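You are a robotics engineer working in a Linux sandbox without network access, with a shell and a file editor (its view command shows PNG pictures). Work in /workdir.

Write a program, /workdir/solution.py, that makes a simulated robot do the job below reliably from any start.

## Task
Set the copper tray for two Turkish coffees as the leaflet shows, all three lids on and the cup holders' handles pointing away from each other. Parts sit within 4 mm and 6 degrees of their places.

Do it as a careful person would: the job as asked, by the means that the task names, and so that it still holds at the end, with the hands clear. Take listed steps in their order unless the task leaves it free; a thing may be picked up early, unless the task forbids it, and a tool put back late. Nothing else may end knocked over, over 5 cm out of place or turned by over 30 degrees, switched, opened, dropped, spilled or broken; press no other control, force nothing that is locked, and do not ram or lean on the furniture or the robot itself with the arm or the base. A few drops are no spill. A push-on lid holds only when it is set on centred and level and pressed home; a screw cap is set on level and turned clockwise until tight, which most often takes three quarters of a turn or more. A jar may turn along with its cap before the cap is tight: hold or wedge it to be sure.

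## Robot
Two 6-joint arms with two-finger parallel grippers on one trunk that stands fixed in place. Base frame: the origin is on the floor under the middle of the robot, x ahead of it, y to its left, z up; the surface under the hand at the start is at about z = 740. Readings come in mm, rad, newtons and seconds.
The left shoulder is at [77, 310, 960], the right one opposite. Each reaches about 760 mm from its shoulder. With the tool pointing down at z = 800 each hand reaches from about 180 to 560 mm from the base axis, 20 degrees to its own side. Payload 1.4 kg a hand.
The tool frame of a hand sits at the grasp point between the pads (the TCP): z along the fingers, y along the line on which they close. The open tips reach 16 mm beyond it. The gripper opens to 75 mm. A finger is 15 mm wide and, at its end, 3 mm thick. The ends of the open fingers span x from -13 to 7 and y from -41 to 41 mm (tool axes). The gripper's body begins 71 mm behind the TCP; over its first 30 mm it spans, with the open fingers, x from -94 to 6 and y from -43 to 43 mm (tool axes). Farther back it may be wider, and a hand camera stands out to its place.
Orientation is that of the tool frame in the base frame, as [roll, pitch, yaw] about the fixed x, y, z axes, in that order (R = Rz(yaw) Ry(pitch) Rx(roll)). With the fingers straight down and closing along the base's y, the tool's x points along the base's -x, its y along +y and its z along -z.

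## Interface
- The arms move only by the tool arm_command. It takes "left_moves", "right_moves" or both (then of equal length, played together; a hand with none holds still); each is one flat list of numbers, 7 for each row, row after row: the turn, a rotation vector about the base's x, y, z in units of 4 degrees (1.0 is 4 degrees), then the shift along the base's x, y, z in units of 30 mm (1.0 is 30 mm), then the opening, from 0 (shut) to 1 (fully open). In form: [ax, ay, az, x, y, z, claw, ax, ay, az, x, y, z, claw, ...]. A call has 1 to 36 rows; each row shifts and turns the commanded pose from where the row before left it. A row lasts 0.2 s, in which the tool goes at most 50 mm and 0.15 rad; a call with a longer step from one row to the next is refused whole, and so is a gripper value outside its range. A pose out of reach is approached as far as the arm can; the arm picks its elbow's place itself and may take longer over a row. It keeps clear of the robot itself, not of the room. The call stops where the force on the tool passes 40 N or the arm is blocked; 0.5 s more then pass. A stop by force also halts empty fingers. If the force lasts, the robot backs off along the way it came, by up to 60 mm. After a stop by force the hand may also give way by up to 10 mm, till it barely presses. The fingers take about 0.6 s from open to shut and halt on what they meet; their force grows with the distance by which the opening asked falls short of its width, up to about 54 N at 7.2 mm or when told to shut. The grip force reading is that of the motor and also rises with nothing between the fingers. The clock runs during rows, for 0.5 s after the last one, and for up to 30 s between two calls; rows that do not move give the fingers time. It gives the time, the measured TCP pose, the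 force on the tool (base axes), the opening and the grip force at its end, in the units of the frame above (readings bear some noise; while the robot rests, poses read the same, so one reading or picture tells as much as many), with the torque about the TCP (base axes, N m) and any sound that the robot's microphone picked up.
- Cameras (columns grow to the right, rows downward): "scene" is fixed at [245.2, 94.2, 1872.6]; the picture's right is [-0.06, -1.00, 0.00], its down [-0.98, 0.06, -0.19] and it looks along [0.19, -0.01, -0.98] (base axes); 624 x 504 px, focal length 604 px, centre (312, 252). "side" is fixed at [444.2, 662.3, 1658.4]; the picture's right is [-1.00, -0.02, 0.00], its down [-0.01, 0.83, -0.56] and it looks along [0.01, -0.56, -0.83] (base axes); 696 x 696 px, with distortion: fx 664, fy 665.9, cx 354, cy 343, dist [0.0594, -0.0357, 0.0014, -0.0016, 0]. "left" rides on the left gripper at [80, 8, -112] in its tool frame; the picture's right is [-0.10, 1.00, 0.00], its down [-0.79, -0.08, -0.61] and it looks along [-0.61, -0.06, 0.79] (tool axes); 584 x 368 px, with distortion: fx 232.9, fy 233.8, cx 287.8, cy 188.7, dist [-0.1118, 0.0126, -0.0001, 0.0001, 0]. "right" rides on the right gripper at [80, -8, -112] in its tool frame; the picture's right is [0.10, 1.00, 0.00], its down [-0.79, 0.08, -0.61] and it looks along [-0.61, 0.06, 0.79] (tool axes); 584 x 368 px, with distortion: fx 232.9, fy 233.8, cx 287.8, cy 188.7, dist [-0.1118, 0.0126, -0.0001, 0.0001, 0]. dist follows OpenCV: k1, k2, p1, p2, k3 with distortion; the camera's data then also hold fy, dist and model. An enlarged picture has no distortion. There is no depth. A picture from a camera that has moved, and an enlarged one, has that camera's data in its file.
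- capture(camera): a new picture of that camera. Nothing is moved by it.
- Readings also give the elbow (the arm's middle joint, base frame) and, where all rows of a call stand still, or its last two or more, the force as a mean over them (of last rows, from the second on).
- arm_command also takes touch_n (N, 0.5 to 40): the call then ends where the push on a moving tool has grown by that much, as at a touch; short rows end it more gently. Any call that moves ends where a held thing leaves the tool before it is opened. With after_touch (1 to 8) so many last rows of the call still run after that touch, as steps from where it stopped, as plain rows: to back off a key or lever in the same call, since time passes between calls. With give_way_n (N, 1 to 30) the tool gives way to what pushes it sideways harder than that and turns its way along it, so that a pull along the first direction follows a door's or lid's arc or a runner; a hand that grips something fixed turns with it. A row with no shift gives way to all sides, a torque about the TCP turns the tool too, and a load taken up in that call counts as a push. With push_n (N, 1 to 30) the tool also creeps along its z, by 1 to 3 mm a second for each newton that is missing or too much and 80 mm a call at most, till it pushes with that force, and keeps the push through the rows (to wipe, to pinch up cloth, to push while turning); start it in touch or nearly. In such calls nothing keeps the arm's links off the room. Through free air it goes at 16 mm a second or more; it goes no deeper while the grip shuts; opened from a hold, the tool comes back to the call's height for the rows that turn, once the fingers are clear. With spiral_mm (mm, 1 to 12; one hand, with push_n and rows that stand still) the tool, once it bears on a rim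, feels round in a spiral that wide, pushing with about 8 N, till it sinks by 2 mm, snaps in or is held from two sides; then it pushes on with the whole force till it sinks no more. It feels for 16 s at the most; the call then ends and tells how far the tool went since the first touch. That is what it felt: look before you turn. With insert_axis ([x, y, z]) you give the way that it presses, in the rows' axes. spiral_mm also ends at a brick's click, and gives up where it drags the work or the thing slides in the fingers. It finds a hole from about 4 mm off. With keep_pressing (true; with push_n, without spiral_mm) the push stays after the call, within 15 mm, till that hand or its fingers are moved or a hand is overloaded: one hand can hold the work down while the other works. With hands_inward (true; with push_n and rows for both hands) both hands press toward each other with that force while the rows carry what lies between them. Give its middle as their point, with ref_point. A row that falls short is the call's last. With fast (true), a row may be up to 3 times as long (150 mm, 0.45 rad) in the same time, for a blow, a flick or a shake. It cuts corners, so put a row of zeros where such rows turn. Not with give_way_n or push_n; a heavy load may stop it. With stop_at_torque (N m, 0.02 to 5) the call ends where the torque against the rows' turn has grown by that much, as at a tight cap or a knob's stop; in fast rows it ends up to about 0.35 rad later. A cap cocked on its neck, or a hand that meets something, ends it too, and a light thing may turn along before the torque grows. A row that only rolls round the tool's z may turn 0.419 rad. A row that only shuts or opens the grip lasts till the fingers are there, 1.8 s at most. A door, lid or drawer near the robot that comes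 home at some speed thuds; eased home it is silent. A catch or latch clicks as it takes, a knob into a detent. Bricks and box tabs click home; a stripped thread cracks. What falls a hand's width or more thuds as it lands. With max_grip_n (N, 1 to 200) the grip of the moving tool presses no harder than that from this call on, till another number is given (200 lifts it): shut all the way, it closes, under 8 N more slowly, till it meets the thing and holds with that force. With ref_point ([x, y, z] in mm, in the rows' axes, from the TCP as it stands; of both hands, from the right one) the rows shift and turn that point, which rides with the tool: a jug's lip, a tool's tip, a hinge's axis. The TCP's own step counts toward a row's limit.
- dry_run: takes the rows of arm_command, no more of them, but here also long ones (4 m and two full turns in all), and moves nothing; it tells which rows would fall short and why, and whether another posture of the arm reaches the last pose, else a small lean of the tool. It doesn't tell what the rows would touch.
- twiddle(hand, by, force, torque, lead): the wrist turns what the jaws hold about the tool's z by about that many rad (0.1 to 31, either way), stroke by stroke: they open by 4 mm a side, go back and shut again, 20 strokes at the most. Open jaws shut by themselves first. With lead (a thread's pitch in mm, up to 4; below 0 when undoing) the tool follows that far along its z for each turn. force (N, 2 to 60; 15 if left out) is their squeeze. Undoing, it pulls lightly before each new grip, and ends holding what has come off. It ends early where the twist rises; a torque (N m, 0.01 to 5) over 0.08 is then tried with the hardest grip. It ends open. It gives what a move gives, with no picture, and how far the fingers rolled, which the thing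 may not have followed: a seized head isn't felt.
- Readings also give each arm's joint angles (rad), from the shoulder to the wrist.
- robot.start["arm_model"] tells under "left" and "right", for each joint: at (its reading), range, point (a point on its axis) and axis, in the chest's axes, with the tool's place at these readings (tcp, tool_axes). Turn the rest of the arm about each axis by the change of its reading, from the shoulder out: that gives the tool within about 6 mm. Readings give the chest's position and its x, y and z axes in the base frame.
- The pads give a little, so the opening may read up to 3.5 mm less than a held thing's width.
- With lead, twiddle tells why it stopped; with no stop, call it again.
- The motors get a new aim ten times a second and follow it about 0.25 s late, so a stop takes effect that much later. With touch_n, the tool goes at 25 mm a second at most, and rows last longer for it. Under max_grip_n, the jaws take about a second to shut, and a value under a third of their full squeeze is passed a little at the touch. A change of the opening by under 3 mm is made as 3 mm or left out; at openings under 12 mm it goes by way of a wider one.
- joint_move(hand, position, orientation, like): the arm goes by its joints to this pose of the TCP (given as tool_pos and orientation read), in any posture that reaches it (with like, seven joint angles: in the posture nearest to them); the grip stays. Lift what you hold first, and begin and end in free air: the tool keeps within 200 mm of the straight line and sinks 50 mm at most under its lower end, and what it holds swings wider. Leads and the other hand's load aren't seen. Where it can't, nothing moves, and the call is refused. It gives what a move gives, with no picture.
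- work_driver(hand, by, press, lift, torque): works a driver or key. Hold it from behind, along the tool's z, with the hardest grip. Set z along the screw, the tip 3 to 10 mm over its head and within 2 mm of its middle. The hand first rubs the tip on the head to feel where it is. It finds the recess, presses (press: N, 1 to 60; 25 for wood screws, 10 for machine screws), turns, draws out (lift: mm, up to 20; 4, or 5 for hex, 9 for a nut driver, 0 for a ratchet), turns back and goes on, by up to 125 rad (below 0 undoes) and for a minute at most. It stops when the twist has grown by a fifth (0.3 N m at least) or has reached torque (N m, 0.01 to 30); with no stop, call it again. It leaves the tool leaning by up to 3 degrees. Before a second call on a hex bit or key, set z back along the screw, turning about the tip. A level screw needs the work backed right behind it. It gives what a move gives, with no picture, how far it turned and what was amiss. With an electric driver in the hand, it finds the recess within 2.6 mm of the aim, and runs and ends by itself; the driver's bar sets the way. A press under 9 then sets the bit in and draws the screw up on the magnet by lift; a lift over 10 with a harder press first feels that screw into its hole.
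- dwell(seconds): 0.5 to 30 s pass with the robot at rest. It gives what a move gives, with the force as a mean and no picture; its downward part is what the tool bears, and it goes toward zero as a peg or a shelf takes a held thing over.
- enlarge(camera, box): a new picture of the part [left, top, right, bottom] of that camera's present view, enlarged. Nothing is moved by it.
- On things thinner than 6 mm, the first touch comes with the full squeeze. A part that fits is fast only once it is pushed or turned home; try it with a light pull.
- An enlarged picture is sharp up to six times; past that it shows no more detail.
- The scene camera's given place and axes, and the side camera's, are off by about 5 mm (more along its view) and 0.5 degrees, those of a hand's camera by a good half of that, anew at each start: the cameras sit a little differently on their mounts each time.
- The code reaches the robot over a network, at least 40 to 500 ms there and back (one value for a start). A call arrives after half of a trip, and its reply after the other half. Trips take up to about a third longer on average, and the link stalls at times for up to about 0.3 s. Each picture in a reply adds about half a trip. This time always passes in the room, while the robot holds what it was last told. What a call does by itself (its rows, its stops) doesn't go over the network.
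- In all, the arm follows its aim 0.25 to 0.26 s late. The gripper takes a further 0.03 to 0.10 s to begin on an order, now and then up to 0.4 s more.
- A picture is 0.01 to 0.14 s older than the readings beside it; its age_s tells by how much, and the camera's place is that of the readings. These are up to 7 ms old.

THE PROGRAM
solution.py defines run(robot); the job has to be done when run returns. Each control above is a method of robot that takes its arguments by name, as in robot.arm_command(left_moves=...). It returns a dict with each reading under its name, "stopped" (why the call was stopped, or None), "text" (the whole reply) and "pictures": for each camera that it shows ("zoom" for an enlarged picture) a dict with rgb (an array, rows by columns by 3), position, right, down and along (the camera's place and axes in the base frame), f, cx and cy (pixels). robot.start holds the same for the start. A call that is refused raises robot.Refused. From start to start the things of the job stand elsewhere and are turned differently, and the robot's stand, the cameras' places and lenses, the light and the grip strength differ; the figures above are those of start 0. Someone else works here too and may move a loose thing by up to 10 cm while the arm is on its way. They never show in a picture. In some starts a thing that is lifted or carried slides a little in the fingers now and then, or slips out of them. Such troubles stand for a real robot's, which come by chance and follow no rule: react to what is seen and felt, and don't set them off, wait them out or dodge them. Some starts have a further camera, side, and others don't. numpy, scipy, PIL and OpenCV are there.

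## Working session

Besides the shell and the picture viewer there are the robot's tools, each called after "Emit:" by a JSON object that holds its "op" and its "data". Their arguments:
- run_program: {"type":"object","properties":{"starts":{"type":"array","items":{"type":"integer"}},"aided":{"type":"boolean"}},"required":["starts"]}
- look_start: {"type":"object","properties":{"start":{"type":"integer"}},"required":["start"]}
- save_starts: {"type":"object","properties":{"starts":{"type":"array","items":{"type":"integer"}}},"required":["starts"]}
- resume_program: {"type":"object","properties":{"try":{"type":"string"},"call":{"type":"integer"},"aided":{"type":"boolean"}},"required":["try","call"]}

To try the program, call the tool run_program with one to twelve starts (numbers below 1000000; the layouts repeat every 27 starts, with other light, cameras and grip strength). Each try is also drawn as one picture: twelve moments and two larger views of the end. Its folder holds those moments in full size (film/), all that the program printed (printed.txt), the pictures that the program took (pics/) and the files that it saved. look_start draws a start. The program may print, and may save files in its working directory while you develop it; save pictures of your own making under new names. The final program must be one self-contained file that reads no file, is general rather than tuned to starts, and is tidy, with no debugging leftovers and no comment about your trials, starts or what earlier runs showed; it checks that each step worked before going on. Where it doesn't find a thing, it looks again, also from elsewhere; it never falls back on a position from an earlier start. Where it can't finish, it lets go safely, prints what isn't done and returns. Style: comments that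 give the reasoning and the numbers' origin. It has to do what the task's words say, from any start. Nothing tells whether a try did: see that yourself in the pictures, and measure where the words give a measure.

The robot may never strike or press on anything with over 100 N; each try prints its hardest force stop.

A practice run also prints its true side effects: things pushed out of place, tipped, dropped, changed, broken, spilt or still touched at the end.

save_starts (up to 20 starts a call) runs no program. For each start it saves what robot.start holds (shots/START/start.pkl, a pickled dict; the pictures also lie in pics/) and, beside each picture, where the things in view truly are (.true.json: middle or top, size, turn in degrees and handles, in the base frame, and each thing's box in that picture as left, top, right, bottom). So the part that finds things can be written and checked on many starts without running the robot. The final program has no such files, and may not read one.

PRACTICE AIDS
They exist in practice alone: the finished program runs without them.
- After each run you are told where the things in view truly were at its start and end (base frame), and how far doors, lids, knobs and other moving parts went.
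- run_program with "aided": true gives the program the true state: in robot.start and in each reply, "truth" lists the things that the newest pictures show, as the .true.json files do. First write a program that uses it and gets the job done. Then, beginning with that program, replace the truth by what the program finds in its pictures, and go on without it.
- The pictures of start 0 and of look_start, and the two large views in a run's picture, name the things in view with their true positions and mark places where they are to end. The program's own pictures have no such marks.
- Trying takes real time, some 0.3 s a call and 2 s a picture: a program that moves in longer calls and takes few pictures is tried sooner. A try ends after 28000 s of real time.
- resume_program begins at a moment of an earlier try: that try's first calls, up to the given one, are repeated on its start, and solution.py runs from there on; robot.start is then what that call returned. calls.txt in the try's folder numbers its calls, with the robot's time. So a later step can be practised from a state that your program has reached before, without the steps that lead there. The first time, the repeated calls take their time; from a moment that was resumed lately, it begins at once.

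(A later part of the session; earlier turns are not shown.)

View /workdir/pics/a.png

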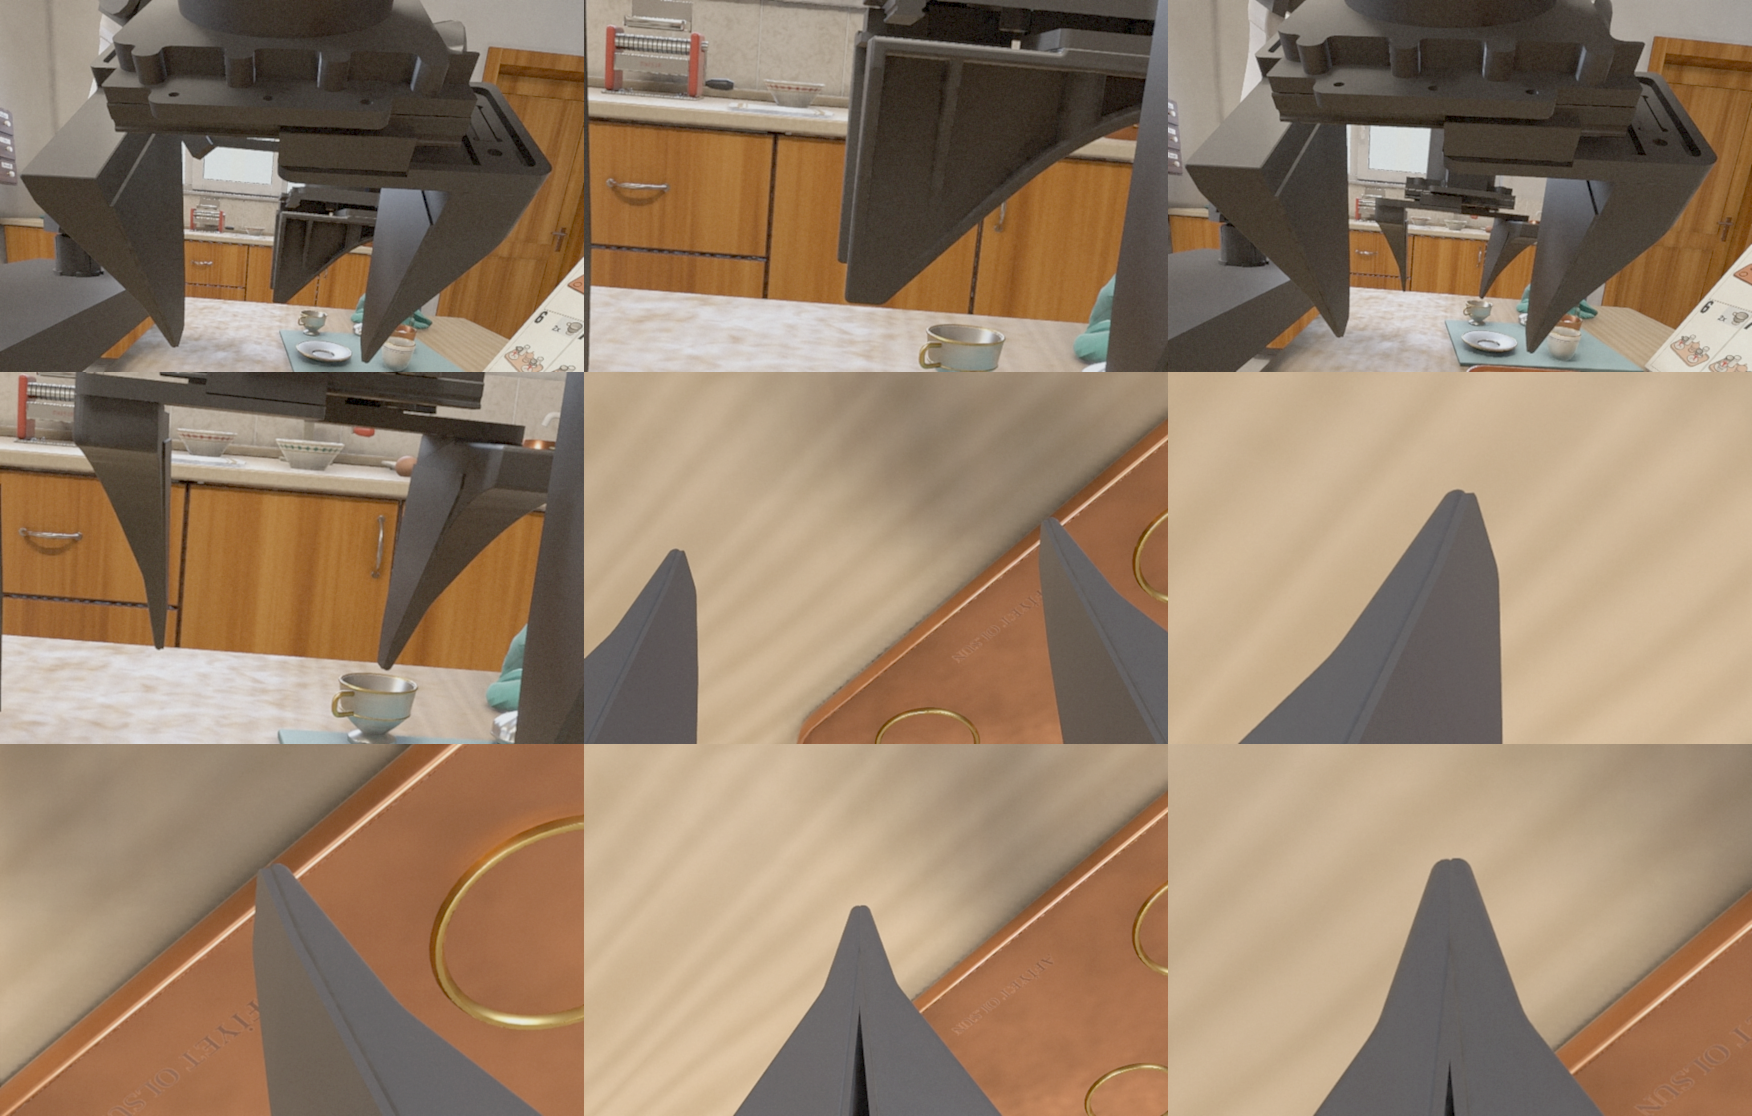

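```bash
cd /workdir && ls -la . parts dev runs && cat parts/p0_head.py parts/p1_shapes.py
```

```text
.:
total 48
drwxr-xr-x  8 agent agent 4096 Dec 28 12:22 .
drwxr-xr-x 22 root  root  4096 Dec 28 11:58 ..
drwxr-xr-x  3 agent agent 4096 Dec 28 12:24 dev
-rw-r--r--  1 agent agent  910 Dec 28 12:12 kin0.py
drwxr-xr-x  2 agent agent 4096 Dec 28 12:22 parts
drwxr-xr-x  2 agent agent 4096 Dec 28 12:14 pics
drwxr-xr-x 15 agent agent 4096 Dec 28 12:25 runs
drwxr-xr-x 42 agent agent 4096 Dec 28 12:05 shots
-rw-r--r--  1 agent agent  346 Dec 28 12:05 show.py
-rw-r--r--  1 agent agent 2888 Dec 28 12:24 solution.py
drwxr-xr-x  3 agent agent 4096 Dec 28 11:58 start0
-rw-r--r--  1 agent agent  809 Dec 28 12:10 tr.py

dev:
total 272
drwxr-xr-x 3 agent agent   4096 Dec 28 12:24 .
drwxr-xr-x 8 agent agent   4096 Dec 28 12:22 ..
drwxr-xr-x 2 agent agent   4096 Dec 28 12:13 __pycache__
-rw-r--r-- 1 agent agent    285 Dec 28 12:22 build.py
-rw-r--r-- 1 agent agent   1321 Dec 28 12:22 core.py
-rw-r--r-- 1 agent agent 225486 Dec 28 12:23 kin.pkl
-rw-r--r-- 1 agent agent   2330 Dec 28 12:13 lib0.py
-rw-r--r-- 1 agent agent    529 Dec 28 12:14 mont.py
-rw-r--r-- 1 agent agent   1139 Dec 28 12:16 rect.py
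-rw-r--r-- 1 agent agent    404 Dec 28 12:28 t1.py
-rw-r--r-- 1 agent agent    938 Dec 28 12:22 t2.py
-rw-r--r-- 1 agent agent   1356 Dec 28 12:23 t3.py
-rw-r--r-- 1 agent agent   1316 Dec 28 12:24 t4.py

parts:
total 36
drwxr-xr-x 2 agent agent  4096 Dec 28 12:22 .
drwxr-xr-x 8 agent agent  4096 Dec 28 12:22 ..
-rw-r--r-- 1 agent agent  2951 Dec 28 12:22 p0_head.py
-rw-r--r-- 1 agent agent 10445 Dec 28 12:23 p1_shapes.py
-rw-r--r-- 1 agent agent 11808 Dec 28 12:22 p2_vision.py

runs:
total 60
drwxr-xr-x 15 agent agent 4096 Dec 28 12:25 .
drwxr-xr-x  8 agent agent 4096 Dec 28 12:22 ..
drwxr-xr-x  4 agent agent 4096 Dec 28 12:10 003_start9
drwxr-xr-x  4 agent agent 4096 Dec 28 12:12 004_start2
drwxr-xr-x  4 agent agent 4096 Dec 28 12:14 005_start2
drwxr-xr-x  4 agent agent 4096 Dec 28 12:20 006_start0
drwxr-xr-x  4 agent agent 4096 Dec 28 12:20 006_start1
drwxr-xr-x  4 agent agent 4096 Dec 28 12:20 006_start3
drwxr-xr-x  4 agent agent 4096 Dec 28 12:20 006_start9
drwxr-xr-x  4 agent agent 4096 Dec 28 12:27 007_start10
drwxr-xr-x  4 agent agent 4096 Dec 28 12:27 007_start16
drwxr-xr-x  4 agent agent 4096 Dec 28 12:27 007_start22
drwxr-xr-x  4 agent agent 4096 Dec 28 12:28 007_start29
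drwxr-xr-x  4 agent agent 4096 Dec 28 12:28 007_start34
drwxr-xr-x  4 agent agent 4096 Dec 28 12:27 007_start45
"""Sets the copper tray for two Turkish coffees, in the order of the leaflet.

Every part is a body of revolution with gold rims or a gold knob, so it is found by
laying the edges of its known shape onto the pictures.  The scene camera gives a map
of the table.  The hand's camera then sees the part, the fingers and the seat in one
picture, which takes the arm's own errors out of each grasp and each setting down.
Lengths are in mm, angles in rad unless a name or a comment says degrees.
"""
import math

import cv2
import numpy as np
from scipy.spatial.transform import Rotation

TABLE = 740.0            # height of the table top, from the robot's data sheet
BOARD = 8.0              # thickness of the two boards that the parts wait on
UP = np.array([0.0, 0.0, 1.0])


# ------------------------------------------------------------------ small geometry

def unit(v):
    v = np.asarray(v, float)
    return v / np.maximum(np.linalg.norm(v, axis=-1, keepdims=True), 1e-12)


def turn(vector):
    """Rotation matrix of a rotation vector."""
    return cv2.Rodrigues(np.asarray(vector, float))[0]


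def turn_of(matrix):
    """Rotation vector of a rotation matrix."""
    return Rotation.from_matrix(matrix).as_rotvec()


def about_z(angle):
    c, s = math.cos(angle), math.sin(angle)
    return np.array([[c, -s, 0.0], [s, c, 0.0], [0.0, 0.0, 1.0]])


def swing(a, b):
    """The least rotation that takes the unit vector a to b."""
    axis = np.cross(a, b)
    sine = np.linalg.norm(axis)
    if sine < 1e-9:
        axis = np.cross(a, [1.0, 0.0, 0.0] if abs(a[0]) < 0.9 else [0.0, 1.0, 0.0])
    return turn(unit(axis) * math.atan2(sine, np.dot(a, b)))


def degrees_between(a, b):
    return math.degrees(math.acos(np.clip(np.dot(a, b), -1.0, 1.0)))


def wrap(angle):
    return (angle + math.pi) % (2 * math.pi) - math.pi


def direction(azimuth, from_up):
    s = math.sin(from_up)
    return np.array([s * math.cos(azimuth), s * math.sin(azimuth), math.cos(from_up)])


class Pose:
    """A frame: origin p and axes R (as columns)."""

    def __init__(self, p=(0.0, 0.0, 0.0), R=np.eye(3)):
        self.p, self.R = np.array(p, float), np.array(R, float)

    def __mul__(self, other):
        return Pose(self.p + self.R @ other.p, self.R @ other.R)

    def inverse(self):
        return Pose(-self.R.T @ self.p, self.R.T)

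    def out(self, points):
        """Points of this frame, in the outer frame."""
        return np.asarray(points, float) @ self.R.T + self.p

    def into(self, points):
        """Points of the outer frame, in this frame."""
        return (np.asarray(points, float) - self.p) @ self.R

    def shifted(self, shift):
        return Pose(self.p + shift, self.R)

    def turned(self, R, pivot):
        return Pose(pivot + R @ (self.p - pivot), R @ self.R)

    @property
    def axis(self):
        return self.R[:, 2]

    @property
    def yaw(self):
        return math.atan2(self.R[1, 0], self.R[0, 0])


# ------------------------------------------------------------------ the parts' shapes
# All sizes were measured in enlarged pictures.  A part's frame has its origin in the
# middle of its foot and z along its axis; a holder's handle lies along +x.

PLAIN, WIRE, GOLD_EDGE = 0, 1, 2     # an edge of any colour, a gold tube, a knob's outline


def circle(radius, z, step, middle=(0.0, 0.0)):
    """Points, tangents and outward normals round a level circle."""
    n = max(10, int(2 * math.pi * radius / step))
    a = (np.arange(n) + 0.5) * 2 * math.pi / n
    out = np.c_[np.cos(a), np.sin(a), np.zeros(n)]
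    return out * radius + [*middle, z], np.c_[-out[:, 1], out[:, 0], np.zeros(n)], out


def along_line(corners, step):
    """Evenly spaced points and tangents along a polygon line."""
    corners = np.asarray(corners, float)
    s = np.r_[0, np.cumsum(np.linalg.norm(np.diff(corners, axis=0), axis=1))]
    n = max(1, int(round(s[-1] / step)))
    at = (np.arange(n) + 0.5) * s[-1] / n
    k = np.searchsorted(s, at) - 1
    tangents = unit(corners[k + 1] - corners[k])
    return corners[k] + tangents * (at - s[k])[:, None], tangents


def edge_rows(points, tangents, normals, kind, width):
    """Edge samples as rows: point, tangent, outward normal, kind, half width."""
    n = len(points)
    return np.c_[points, tangents, normals, np.full(n, kind), np.full(n, width)]


class Shape:
    """A body of revolution.

    outline: (r, z) from the middle of the foot outward and up;  hollow: (r, z) of the
    inside, from the rim down;  wires: (r, z, tube radius) of gold rings;  creases:
    (r, z) of other circles that show;  knob: height from which the outline is gold.
    """

    def __init__(self, name, outline, hollow=(), wires=(), creases=(), knob=None,
                 handle=None, clear=False):
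        self.name, self.wires, self.creases = name, wires, creases
        self.knob, self.handle, self.clear = knob, handle, clear
        self.outline = np.array(outline, float)
        self.radius = max([self.outline[:, 0].max()] + [r + t for r, _, t in wires])
        self.height = max([self.outline[:, 1].max()] + [z + t for _, z, t in wires])
        self.foot = self.outline[1, 0]
        self.middle = np.array([0.0, 0.0, self.height / 2])
        self.bound = math.hypot(self.radius, self.height / 2)
        # Signed distance to the material over (r, z), in cells of a quarter mm.
        cut = np.array(list(outline) + list(hollow), float)
        solid = np.zeros((4 * 200, 4 * 120), np.uint8)
        cv2.fillPoly(solid, [np.round((cut + [0, 60]) * 4).astype(np.int32)], 1)
        for r, z, t in wires:
            cv2.circle(solid, (round(r * 4), round((z + 60) * 4)), round(t * 4), 1, -1)
        self.field = (cv2.distanceTransform(1 - solid, cv2.DIST_L2, 5)
                      - cv2.distanceTransform(solid, cv2.DIST_L2, 5)) / 4

    def distance(self, points):
        """Distance of points (own frame) from the body, negative inside it."""
        r = np.hypot(points[..., 0], points[..., 1])
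        rows = np.clip((points[..., 2] + 60) * 4 + 0.5, 0, 799).astype(np.intp)
        return self.field[rows, np.minimum(r * 4 + 0.5, 479).astype(np.intp)]

    def hides(self, points, eye):
        """Which of the points (own frame) the body hides from the eye."""
        hidden = np.zeros(len(points), bool)
        rays = unit(eye - points)
        nearest = np.sum((self.middle - points) * rays, axis=1)
        miss = np.linalg.norm(points + rays * nearest[:, None] - self.middle, axis=1)
        near = (miss < self.bound) & (nearest > -self.bound)
        if near.any() and not self.clear:
            s = nearest[near, None] + np.arange(-self.bound, self.bound, 1.0)
            d = self.distance(points[near, None] + rays[near, None] * s[..., None])
            hidden[near] = ((d < -0.6) & (s > 1.0)).any(axis=1)
        return hidden

    def edges(self, eye, step, with_handle=True):
        """The edges as seen from the eye (own frame), hidden ones included."""
        rows = [edge_rows(*circle(r, z, step), WIRE, t) for r, z, t in self.wires]
        rows += [edge_rows(*circle(r, z, step), PLAIN, 0) for r, z in self.creases]
        if self.handle is not None and with_handle:
            points, tangents = along_line(self.handle, step / 2)
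            rows.append(edge_rows(points, tangents, 0 * points, WIRE, HANDLE_TUBE))
        line = self.outline
        runs = unit(np.diff(line, axis=0))
        normals = np.c_[runs[:, 1], -runs[:, 0]]
        far, azimuth = max(math.hypot(eye[0], eye[1]), 1e-6), math.atan2(eye[1], eye[0])
        for k, (nr, nz) in enumerate(normals):
            gold = self.knob is not None and line[k, 1] >= self.knob
            kind, spacing = (GOLD_EDGE, step / 2.5) if gold else (PLAIN, step)
            # A cone shows its outline along the two lines where the rays graze it.
            if abs(nr) > 1e-3 and np.linalg.norm(line[k + 1] - line[k]) > 0.4 * spacing:
                r, z = along_line(line[k:k + 2], spacing)[0].T
                cosine = (r - nz * (eye[2] - z) / nr) / far
                seen = np.abs(cosine) < 1
                off = np.arccos(cosine[seen])
                a = azimuth + np.r_[off, -off]
                out = np.c_[np.cos(a), np.sin(a), 0 * a]
                r, z = np.tile(r[seen], 2)[:, None], np.tile(z[seen], 2)[:, None]
                rows.append(edge_rows(out * r + UP * z, out * runs[k, 0] + UP * runs[k, 1],
                                      out * nr + UP * nz, kind, 0))
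            # A convex corner shows where only one of its two faces looks at the eye.
            if k and runs[k - 1, 0] * runs[k, 1] - runs[k - 1, 1] * runs[k, 0] > 0:
                points, tangents, out = circle(*line[k], spacing)
                below, above = out * normals[k - 1, 0] + UP * normals[k - 1, 1], out * nr + UP * nz
                a = np.sum(below * (eye - points), axis=1)[:, None]
                b = np.sum(above * (eye - points), axis=1)[:, None]
                seen = (a * b < 0)[:, 0]
                rows.append(edge_rows(points[seen], tangents[seen],
                                      unit(below * np.abs(b) + above * np.abs(a))[seen], kind, 0))
        return np.vstack(rows)


HANDLE_TUBE = 2.0
HANDLE = ([(27.5, 0, 37.0)]
          + [(36.5 + 7 * math.sin(a), 0, 30.0 + 7 * math.cos(a)) for a in np.linspace(0, math.pi, 9)]
          + [(26.5, 0, 23.0)])

SAUCER = Shape('saucer', [(0, 0), (24.5, 0), (24.5, 4), (44, 13)],
               hollow=[(44, 14.6), (18.4, 8), (17.6, 3.5), (0, 3.5)],
               wires=[(44.0, 14.6, 1.0)], creases=[(18.4, 8.0)])
HOLDER = Shape('holder', [(0, 0), (16.5, 0), (16.5, 3), (6, 7), (6, 9), (23.8, 20.5), (25.8, 40.5)],
               hollow=[(23.5, 40.5), (21.5, 21), (12, 16), (0, 16)],
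               wires=[(25.5, 41.0, 1.0), (23.9, 20.5, 0.6)], handle=HANDLE)
CUP = Shape('cup', [(0, 0), (13, 0), (17.5, 5), (20.5, 12), (22.5, 21), (24, 34), (24.9, 43.5)],
            hollow=[(22.6, 43.5), (20, 21), (11, 4), (0, 4)], wires=[(24.5, 44.0, 1.0)])
GLASS = Shape('glass', [(0, 0), (19, 0), (22.8, 70.5)], hollow=[(20.5, 70.5), (17, 7), (0, 7)],
              wires=[(22.0, 71.0, 1.0), (22.0, 59.5, 0.5)], clear=True)
BOWL = Shape('bowl', [(0, 0), (22, 0), (22, 2.5), (6.7, 8), (6.7, 15), (27.5, 26), (28.8, 42.5)],
             hollow=[(26.5, 42.5), (25, 27), (0, 27)], wires=[(28.4, 43.0, 1.0)])
CUP_LID = Shape('cup lid', [(0, 0), (22, 0), (22, 3.5), (25.5, 3.5), (25.5, 5), (24.5, 9), (21.5, 14),
                            (13, 21), (2.8, 27), (2.8, 30.5), (5.9, 34), (5.9, 39), (1, 45), (0, 45)],
                knob=27)
BOWL_LID = Shape('bowl lid', [(0, 0), (26, 0), (26, 3.5), (30.5, 3.5), (30.5, 5), (29, 11), (26, 17),
                              (16, 27), (2.8, 38), (2.8, 41.5), (5.9, 45), (5.9, 50), (1, 56), (0, 56)],
                 knob=38)


class TrayShape:
    """The tray: x along its length, +y toward the glasses, origin on the table."""

    name, clear = 'tray', True
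    half, corner, height, floor = np.array([150.0, 102.5]), 33.0, 14.0, 3.0
    middle = np.array([0.0, 0.0, 5.0])
    bound = 175.0
    # Middle and radius of the raised gold rings that take the feet.
    rings = {'bowl': (0.0, 35.0, 25.3),
             'glass-': (-82.0, 56.0, 22.3), 'glass+': (82.0, 56.0, 22.3),
             'saucer-': (-87.0, -39.0, 28.2), 'saucer+': (87.0, -39.0, 28.2)}
    ring_z, ring_tube = 4.5, 1.5

    def edges(self, eye, step, with_handle=True):
        rows = [edge_rows(*circle(r, self.ring_z, step, (x, y)), WIRE, self.ring_tube)
                for x, y, r in self.rings.values()]
        # The rolled rim is a tube of 2 mm radius; only its outer side is a sure edge.
        line = []
        for k, signs in enumerate([(1, 1), (-1, 1), (-1, -1), (1, -1), (1, 1)]):
            for a in (k + np.linspace(0, 1, 7)[:1 if k == 4 else 7]) * math.pi / 2:
                xy = signs * (self.half - self.corner) + (self.corner - 2) * np.array([math.cos(a), math.sin(a)])
                line.append([*xy, self.height - 2])
        points, tangents = along_line(line, 3 * step)
        return np.vstack(rows + [edge_rows(points, tangents, np.cross(tangents, UP), PLAIN, 2.0)])

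    def hides(self, points, eye):
        return np.zeros(len(points), bool)


TRAY = TrayShape()


class Thing:
    """A shape at a pose."""

    def __init__(self, shape, pose):
        self.shape, self.pose = shape, pose
        self.score = 0.0

    @property
    def middle(self):
        return self.pose.out(self.shape.middle)

    @property
    def tilt(self):
        return degrees_between(self.pose.axis, UP)

    def hides(self, points, eye):
        return self.shape.hides(self.pose.into(points), self.pose.into(eye))

    def edges(self, eye, step, screens=(), with_handle=True):
        """The edges that the eye sees, in the base frame; screens may hide some."""
        rows = self.shape.edges(self.pose.into(eye), step, with_handle)
        rows[:, 0:3] = self.pose.out(rows[:, 0:3])
        rows[:, 3:6] = rows[:, 3:6] @ self.pose.R.T
        rows[:, 6:9] = rows[:, 6:9] @ self.pose.R.T
        rows = rows[np.abs(np.sum(rows[:, 3:6] * unit(eye - rows[:, :3]), axis=1)) < 0.97]
        for screen in [self] + [s for s in screens if s is not self]:
            lifted = rows[:, :3] + 0.3 * rows[:, 6:9] + unit(eye - rows[:, :3]) * rows[:, 10:11] / 2
            rows = rows[~screen.hides(lifted, eye)]
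        return rows
```

```bash
cd /workdir && cat parts/p2_vision.py dev/core.py dev/build.py dev/lib0.py dev/mont.py
```

```text
# ------------------------------------------------------------------ pictures and fitting

def channels(rgb):
    """Brightness, two hues and goldness.  They are logarithms, so that shade and a
    colour cast shift them evenly and leave the steps at edges as they are."""
    r, g, b = cv2.split(np.log(rgb.astype(np.float32) + 12))
    gold = g - b - 0.5 * np.abs(r - g - 0.2)      # gold has r - g near 0.2, copper near 0.55
    return cv2.merge([(r + g + b) / 3, 1.5 * (r - g), 1.5 * (g - b), gold])


class View:
    """A picture with its camera; the pose's axes are right, down and along."""

    def __init__(self, picture, pose=None):
        axes = np.array([picture['right'], picture['down'], picture['along']]).T
        self.pose = pose or Pose(picture['position'], Rotation.from_matrix(axes).as_matrix())
        self.f = np.array([picture['f'], picture.get('fy', picture['f'])])
        self.centre = np.array([picture['cx'], picture['cy']])
        self.dist = picture.get('dist')
        self.rgb = picture['rgb']
        self.size = np.array(self.rgb.shape[1::-1])
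        self.data = cv2.GaussianBlur(channels(self.rgb), (0, 0), 0.7)

    def project(self, points):
        """Pixel coordinates (from the picture's corner) and depths of points."""
        q = self.pose.into(np.atleast_2d(points))
        depth = np.maximum(q[:, 2], 1e-3)
        xy = np.clip(q[:, :2] / depth[:, None], -3, 3)
        if self.dist is not None:
            k1, k2, p1, p2, k3 = self.dist
            x, y = xy.T
            r2 = x * x + y * y
            k = 1 + r2 * (k1 + r2 * (k2 + r2 * k3))
            xy = np.c_[x * k + 2 * p1 * x * y + p2 * (r2 + 2 * x * x),
                       y * k + p1 * (r2 + 2 * y * y) + 2 * p2 * x * y]
        return xy * self.f + self.centre, depth

    def shows(self, points, border=0.0):
        uv, depth = self.project(points)
        return (depth > 20) & np.all((uv > border) & (uv < self.size - border), axis=1)

    def sample(self, image, uv):
        uv = (uv - 0.5).astype(np.float32)
        return cv2.remap(image, uv[..., 0], uv[..., 1], cv2.INTER_LINEAR, borderMode=cv2.BORDER_REPLICATE)

    def across(self, rows):
        """For edge samples: pixels, the picture's normals there, and pixels per mm."""
        uv = self.project(rows[:, :3])[0]
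        side = unit(np.cross(rows[:, 3:6], rows[:, :3] - self.pose.p))
        side *= np.where(np.sum(side * rows[:, 6:9], axis=1) < 0, -1, 1)[:, None]
        run = unit(self.project(rows[:, :3] + 0.1 * rows[:, 3:6])[0] - uv)
        normal = np.c_[run[:, 1], -run[:, 0]]
        scale = np.sum((self.project(rows[:, :3] + 0.1 * side)[0] - uv) * normal, axis=1) / 0.1
        return uv, normal * np.sign(scale)[:, None], np.maximum(np.abs(scale), 1e-3), side

    def measure(self, rows, reach):
        """Looks across each edge sample, reach mm to either side.  Gives the direction of
        the look, the offsets (mm) and strengths (0 to 1) of the best three edges found,
        and the size of a pixel."""
        uv, normal, scale, side = self.across(rows)
        kind, width = rows[:, 9], rows[:, 10] * scale
        half = int(2 * (reach * np.median(scale) + width.max()) + 8)
        t = np.arange(-half, half + 1) * 0.5
        uv = uv + normal * (width * (kind == PLAIN))[:, None]
        line = uv[:, None] + normal[:, None] * t[:, None]
        run = 1.5 * np.c_[-normal[:, 1], normal[:, 0]][:, None]
        data = sum(self.sample(self.data, line + k * run) for k in (-1, 0, 1)) / 3
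        slope = np.zeros_like(data)
        slope[:, 2:-2] = data[:, 4:] - data[:, :-4]
        plain = np.linalg.norm(slope[..., :3], axis=2)
        gold = np.ascontiguousarray(slope[..., 3])
        # A wire is a rise of goldness and a fall, its own width apart.
        column, row = np.meshgrid(np.arange(len(t)) + 0.5, np.arange(len(rows)) + 0.5)
        apart = 2 * np.hypot(width, 1.0)[:, None] - 0.3
        rise = np.maximum(self.sample(gold, np.dstack([column - apart, row])), 0)
        fall = np.maximum(-self.sample(gold, np.dstack([column + apart, row])), 0)
        response = np.where(kind[:, None] == WIRE, np.sqrt(rise * fall),
                            np.where(kind[:, None] == PLAIN, plain, np.maximum(-gold, 0)))
        left, mid, right = response[:, :-2], response[:, 1:-1], response[:, 2:]
        offset = (t[1:-1] + 0.25 * (right - left) / np.maximum(2 * mid - left - right, 1e-6)) / scale[:, None]
        peak = (mid > left) & (mid >= right) & (np.abs(offset) < reach)
        strength = np.where(peak, mid * mid / (mid * mid + 0.08 ** 2), 0)    # grain stays under 0.04
        best = np.argsort(-strength * (1 - 0.4 * np.minimum(np.abs(offset) / reach, 1)), axis=1)[:, :3]
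        return (side, np.take_along_axis(np.where(peak, offset, 0), best, 1),
                np.take_along_axis(strength, best, 1), 1 / scale)

    def facing(self, point, half, scale):
        """What a camera in the same place would show that looks straight at the point,
        half mm to each side of it at scale pixels per mm."""
        along = unit(point - self.pose.p)
        right = unit(np.cross(self.pose.R[:, 1], along))
        down = np.cross(along, right)
        n = int(half * scale)
        x, y = np.meshgrid(*[(np.arange(2 * n) + 0.5 - n) / scale] * 2)
        points = point + x.reshape(-1, 1) * right + y.reshape(-1, 1) * down
        distance = np.linalg.norm(point - self.pose.p)
        blur = 0.4 * self.f[0] / distance / scale
        rgb = cv2.GaussianBlur(self.rgb, (0, 0), blur) if blur > 0.5 else self.rgb
        return View(dict(position=self.pose.p, right=right, down=down, along=along, f=distance * scale,
                         cx=n, cy=n, rgb=self.sample(rgb, self.project(points)[0].reshape(2 * n, 2 * n, 2))))


class Freedom:
    """Things or views that may move as one in a fit, and how far that is likely:
    mm level and up, degrees of tilt and of yaw about the pivot."""

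    def __init__(self, members, pivot, level, up, tilt, yaw):
        self.members, self.pivot = members, np.array(pivot, float)
        self.spread = np.r_[level, level, up, np.radians([tilt, tilt, yaw])]
        self.moved = np.zeros(6)

    def apply(self, twist):
        R = turn(twist[3:])
        for member in self.members:
            member.pose = member.pose.turned(R, self.pivot).shifted(twist[:3])
        self.pivot = self.pivot + twist[:3]
        self.moved += twist


def loose(thing, level=10.0, up=10.0, tilt=15.0, yaw=15.0):
    return Freedom([thing], thing.middle, level, up, tilt, yaw)


def fit(views, things, freedoms, reaches, screens=(), step=3.0, with_handle=True):
    """Moves the freedoms till the things' edges lie on those of the pictures.  Each round
    looks less far.  Sets each thing's score: the share of its edges that were found."""
    screens = list(screens)
    spread = np.concatenate([f.spread for f in freedoms])
    for reach in reaches:
        parts = []
        for index, thing in enumerate(things):
            rows = thing.edges(views[0].pose.p, step, screens, with_handle)
            for view in views:                      # the sharpest view comes first
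                shown = view.shows(rows[:, :3], 5) if len(rows) else np.zeros(0, bool)
                seen, rows = rows[shown], rows[~shown]
                if len(seen) == 0:
                    continue
                side, offset, strength, pixel = view.measure(seen, reach)
                jacobian = np.hstack([((thing in f.members) - (view in f.members))
                                      * np.c_[side, np.cross(seen[:, :3] - f.pivot, side)] for f in freedoms])
                parts.append((jacobian, offset, strength, pixel, seen[:, 9], np.full(len(seen), index)))
        for thing in things:
            thing.score = thing.gold = thing.seen = 0
        if not parts:
            return None
        jacobian, offset, strength, pixel, kind, owner = map(np.concatenate, zip(*parts))
        # An edge is good to half a pixel; the shapes to 0.15 mm at wires, 0.4 mm elsewhere.
        noise = np.hypot(0.5 * pixel, np.where(kind == PLAIN, 0.4, 0.15))
        moved = np.concatenate([f.moved for f in freedoms])
        twist = np.zeros(len(spread))
        for share in (0.6, 0.45, 0.3, 0.2, 0.12):
            sigma = np.hypot(share * reach, noise)[:, None]
            miss = offset - (jacobian @ twist)[:, None]
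            weight = strength * np.exp(-0.5 * (miss / sigma) ** 2)
            weight /= weight.sum(axis=1, keepdims=True) + 0.15
            # Neighbouring samples share their errors: about six of them count as one.
            weight /= 6 * (noise[:, None] ** 2 + 0.25 * (sigma ** 2 - noise[:, None] ** 2))
            normal = jacobian.T @ (jacobian * weight.sum(axis=1)[:, None]) + np.diag(spread ** -2.0)
            twist = np.linalg.solve(normal, jacobian.T @ (weight * offset).sum(axis=1) - moved / spread ** 2)
        for k, freedom in enumerate(freedoms):
            freedom.apply(twist[6 * k:6 * k + 6])
    miss = offset - (jacobian @ twist)[:, None]
    found = (strength * np.exp(-0.125 * (miss / noise[:, None]) ** 2)).max(axis=1)
    for index, thing in enumerate(things):
        own, gold = owner == index, (owner == index) & (kind != PLAIN)
        thing.seen = int(own.sum())
        thing.score = float(found[own].sum() / (own.sum() + 3))
        thing.gold = float(found[gold].sum() / (gold.sum() + 1))
    return np.sqrt(np.diag(np.linalg.inv(normal)))


class Finder:
    """Finds where in a view a set of edges fits, by adding up shifted maps of edges in
    each direction.  It is meant for views with about one pixel per mm."""

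    def __init__(self, view):
        self.view, self.maps = view, {}

    def map(self, kind, sector):
        if (kind, sector) not in self.maps:
            data = self.view.data
            n = np.array([math.cos(sector * math.pi / 8), math.sin(sector * math.pi / 8)])

            def at(image, shift):
                return cv2.warpAffine(image, np.c_[np.eye(2), -shift], image.shape[1::-1],
                                      borderMode=cv2.BORDER_REPLICATE)
            gold, run = np.ascontiguousarray(data[..., 3]), np.array([-n[1], n[0]])
            if kind == WIRE:
                value = gold - np.maximum(at(gold, 2.5 * n), at(gold, -2.5 * n))
                value -= 0.7 * np.maximum(gold - np.maximum(at(gold, 2.5 * run), at(gold, -2.5 * run)), 0)
            elif kind == GOLD_EDGE:
                value = 0.7 * (at(gold, -1.2 * n) - at(gold, 1.2 * n) - np.abs(at(gold, run) - at(gold, -run)))
            else:
                value = (np.linalg.norm((at(data, n) - at(data, -n))[..., :3], axis=2)
                         - np.linalg.norm((at(data, run) - at(data, -run))[..., :3], axis=2))
            value = np.maximum(value, 0) ** 2
            value = cv2.dilate(value / (value + 0.08 ** 2), np.ones((3, 3), np.uint8))
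            value = cv2.GaussianBlur(value, (0, 0), 0.9)
            # Where edges are everywhere, as in print, one more of them tells little.
            self.maps[kind, sector] = value - 0.7 * cv2.blur(value, (21, 21))
        return self.maps[kind, sector]

    def scores(self, offsets, angles, kinds, border):
        """How well the edges (pixel offsets, normals' angles) fit at each pixel that is
        at least border away from the picture's sides."""
        w, h = self.view.size - 2 * border
        total = np.zeros((h, w), np.float32)
        sectors = np.round(angles * 8 / math.pi).astype(int) % np.where(kinds == GOLD_EDGE, 16, 8)
        corners = np.clip(np.round(offsets).astype(int) + border, 0, 2 * border)
        for (x, y), kind, sector in zip(corners.tolist(), kinds.tolist(), sectors.tolist()):
            total += self.map(kind, sector)[y:y + h, x:x + w]
        return total / (len(kinds) + 4)
import sys,pickle,glob,time; sys.path.insert(0,'/workdir/dev')
import build as _b
for _f in sorted(glob.glob('/workdir/parts/p*.py')): exec(compile(open(_f).read(),_f,'exec'),globals())
from mont import mont
np.set_printoptions(precision=2,suppress=True,linewidth=170)
NAMES={'metal saucer':SAUCER,'cup holder':HOLDER,'porcelain cup':CUP,'small cup lid':CUP_LID,'small water glass':GLASS,'footed sweet bowl':BOWL,'large sweet lid':BOWL_LID,'copper coffee tray':TRAY}
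def from_truth(t):
    sh=NAMES[t['name']]; R=about_z(np.radians(t['yaw'])); c=np.array(t['centre'])
    if sh is TRAY: return Thing(sh,Pose([c[0],c[1],740],R))
    if sh is HOLDER: c=c-R[:,0]*9.5
    return Thing(sh,Pose(c-[0,0,sh.height/2] if t['tilt'] else [c[0],c[1],t['foot_top_z'][0]],R))
def draw(view,things,screens=(),k=1,step=2.0,im=None):
    im=cv2.resize(view.rgb,None,fx=k,fy=k,interpolation=cv2.INTER_CUBIC) if im is None else im
    for t in things:
        rows=t.edges(view.pose.p,step,screens)
        if not len(rows): continue
        uv,n,sc,_=view.across(rows); uv=uv+n*(rows[:,10]*sc*(rows[:,9]==PLAIN))[:,None]
        for (u,v),kind,ok in zip(uv*k,rows[:,9],view.shows(rows[:,:3])):
            if ok: cv2.circle(im,(int((u-.5)*16),int((v-.5)*16)),14,[(0,255,0),(0,0,255),(255,0,255)][int(kind)],-1,cv2.LINE_AA,4)
    return im
import glob,sys
def source(upto=None):
    return ''.join(open(f).read() for f in sorted(glob.glob('/workdir/parts/p*.py')) if upto is None or f.split('/')[-1]<upto)
if __name__=='__main__':
    s=source(); open('/workdir/solution.py','w').write(s); print(len(s.splitlines()),'lines')
import numpy as np, cv2, math
from scipy.spatial.transform import Rotation as Rot
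np.set_printoptions(precision=2,suppress=True,linewidth=160)
def rpy(o): return Rot.from_euler('xyz',o).as_matrix()
def rv(v): return Rot.from_rotvec(v).as_matrix()
def lean(az,tilt):
    az,tilt=np.radians(az),np.radians(tilt)
    return rv([0,0,az])@rv([0,-tilt,0])@np.diag([-1.,1,-1])
class Arm:
    def __init__(s,robot,side):
        s.robot,s.side=robot,side; s.read(robot.start); s.cp,s.cR=s.p.copy(),s.R.copy(); s.claw=1.0
    def read(s,r):
        s.r=r; s.p=np.array(r[s.side+'_tool_pos']); s.R=rpy(r[s.side+'_orientation']); s.gap=r[s.side+'_finger_gap']; s.F=np.array(r[s.side+'_contact_force']); s.q=np.array(r[s.side+'_joint angles'])
    def go(s,p=None,R=None,claw=None,step=30,turn=.1,still=0,**kw):
        p=s.cp if p is None else np.array(p,float); R=s.cR if R is None else R
        if claw is not None: s.claw=claw
        w=Rot.from_matrix(R@s.cR.T).as_rotvec(); d=p-s.cp
        n=max(1,math.ceil(np.linalg.norm(d)/step),math.ceil(np.linalg.norm(w)/turn))
        rows=[[*(np.degrees(w)/4/n),*(d/30/n),s.claw]]*n+[[0]*6+[s.claw]]*still
        for i in range(0,len(rows),36):
            r=s.robot.arm_command(**{s.side+'_moves':[float(x) for row in rows[i:i+36] for x in row]},**kw)
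            if r['stopped']: break
        s.read(r); s.cp,s.cR=p,R
        if r['stopped']: print('STOPPED',r['stopped']); s.cp,s.cR=s.p.copy(),s.R.copy()
        return r
    def show(s,tag=''):
        print(tag,s.side,'t',s.r['clock'],'p',s.p,'err',s.p-s.cp,'rot',np.degrees(Rot.from_matrix(s.R@s.cR.T).as_rotvec()),'F',s.F,'gap',s.gap,'grip',s.r[s.side+'_grasp_force'])
def project(pic,P):
    P=np.atleast_2d(P)-pic['position']; z=P@pic['along']; x=P@pic['right']/z; y=P@pic['down']/z
    if 'dist' in pic:
        k1,k2,p1,p2,k3=pic['dist']; r2=x*x+y*y; k=1+k1*r2+k2*r2*r2+k3*r2**3
        x,y=x*k+2*p1*x*y+p2*(r2+2*x*x),y*k+p1*(r2+2*y*y)+2*p2*x*y
    return np.c_[pic['cx']+pic['f']*x,pic['cy']+pic.get('fy',pic['f'])*y]
def zoom(robot,cam,pic,P,half):
    u,v=project(pic,P)[0]; H,W=pic['rgb'].shape[:2]
    d=(np.array(P)-pic['position'])@pic['along']; h=half*pic['f']/d; w=h*W/H
    box=[max(0,u-w),max(0,v-h),min(W,u+w),min(H,v+h)]
    r=robot.enlarge(camera=cam,box=[int(round(b)) for b in box]); return r['pictures']['zoom']
import cv2,numpy as np
def mont(ims,cols,path,w=None,labels=None):
    if w: ims=[cv2.resize(i,(w,int(i.shape[0]*w/i.shape[1])),interpolation=cv2.INTER_AREA) for i in ims]
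    H=max(i.shape[0] for i in ims);W=max(i.shape[1] for i in ims); rows=-(-len(ims)//cols)
    o=np.zeros((rows*H,cols*W,3),np.uint8)
    for k,i in enumerate(ims):
        y,x=k//cols*H,k%cols*W; o[y:y+i.shape[0],x:x+i.shape[1]]=i
        if labels: cv2.putText(o,str(labels[k]),(x+4,y+16),0,.5,(255,0,255),1,cv2.LINE_AA)
    cv2.imwrite(path,o[:,:,::-1])
```

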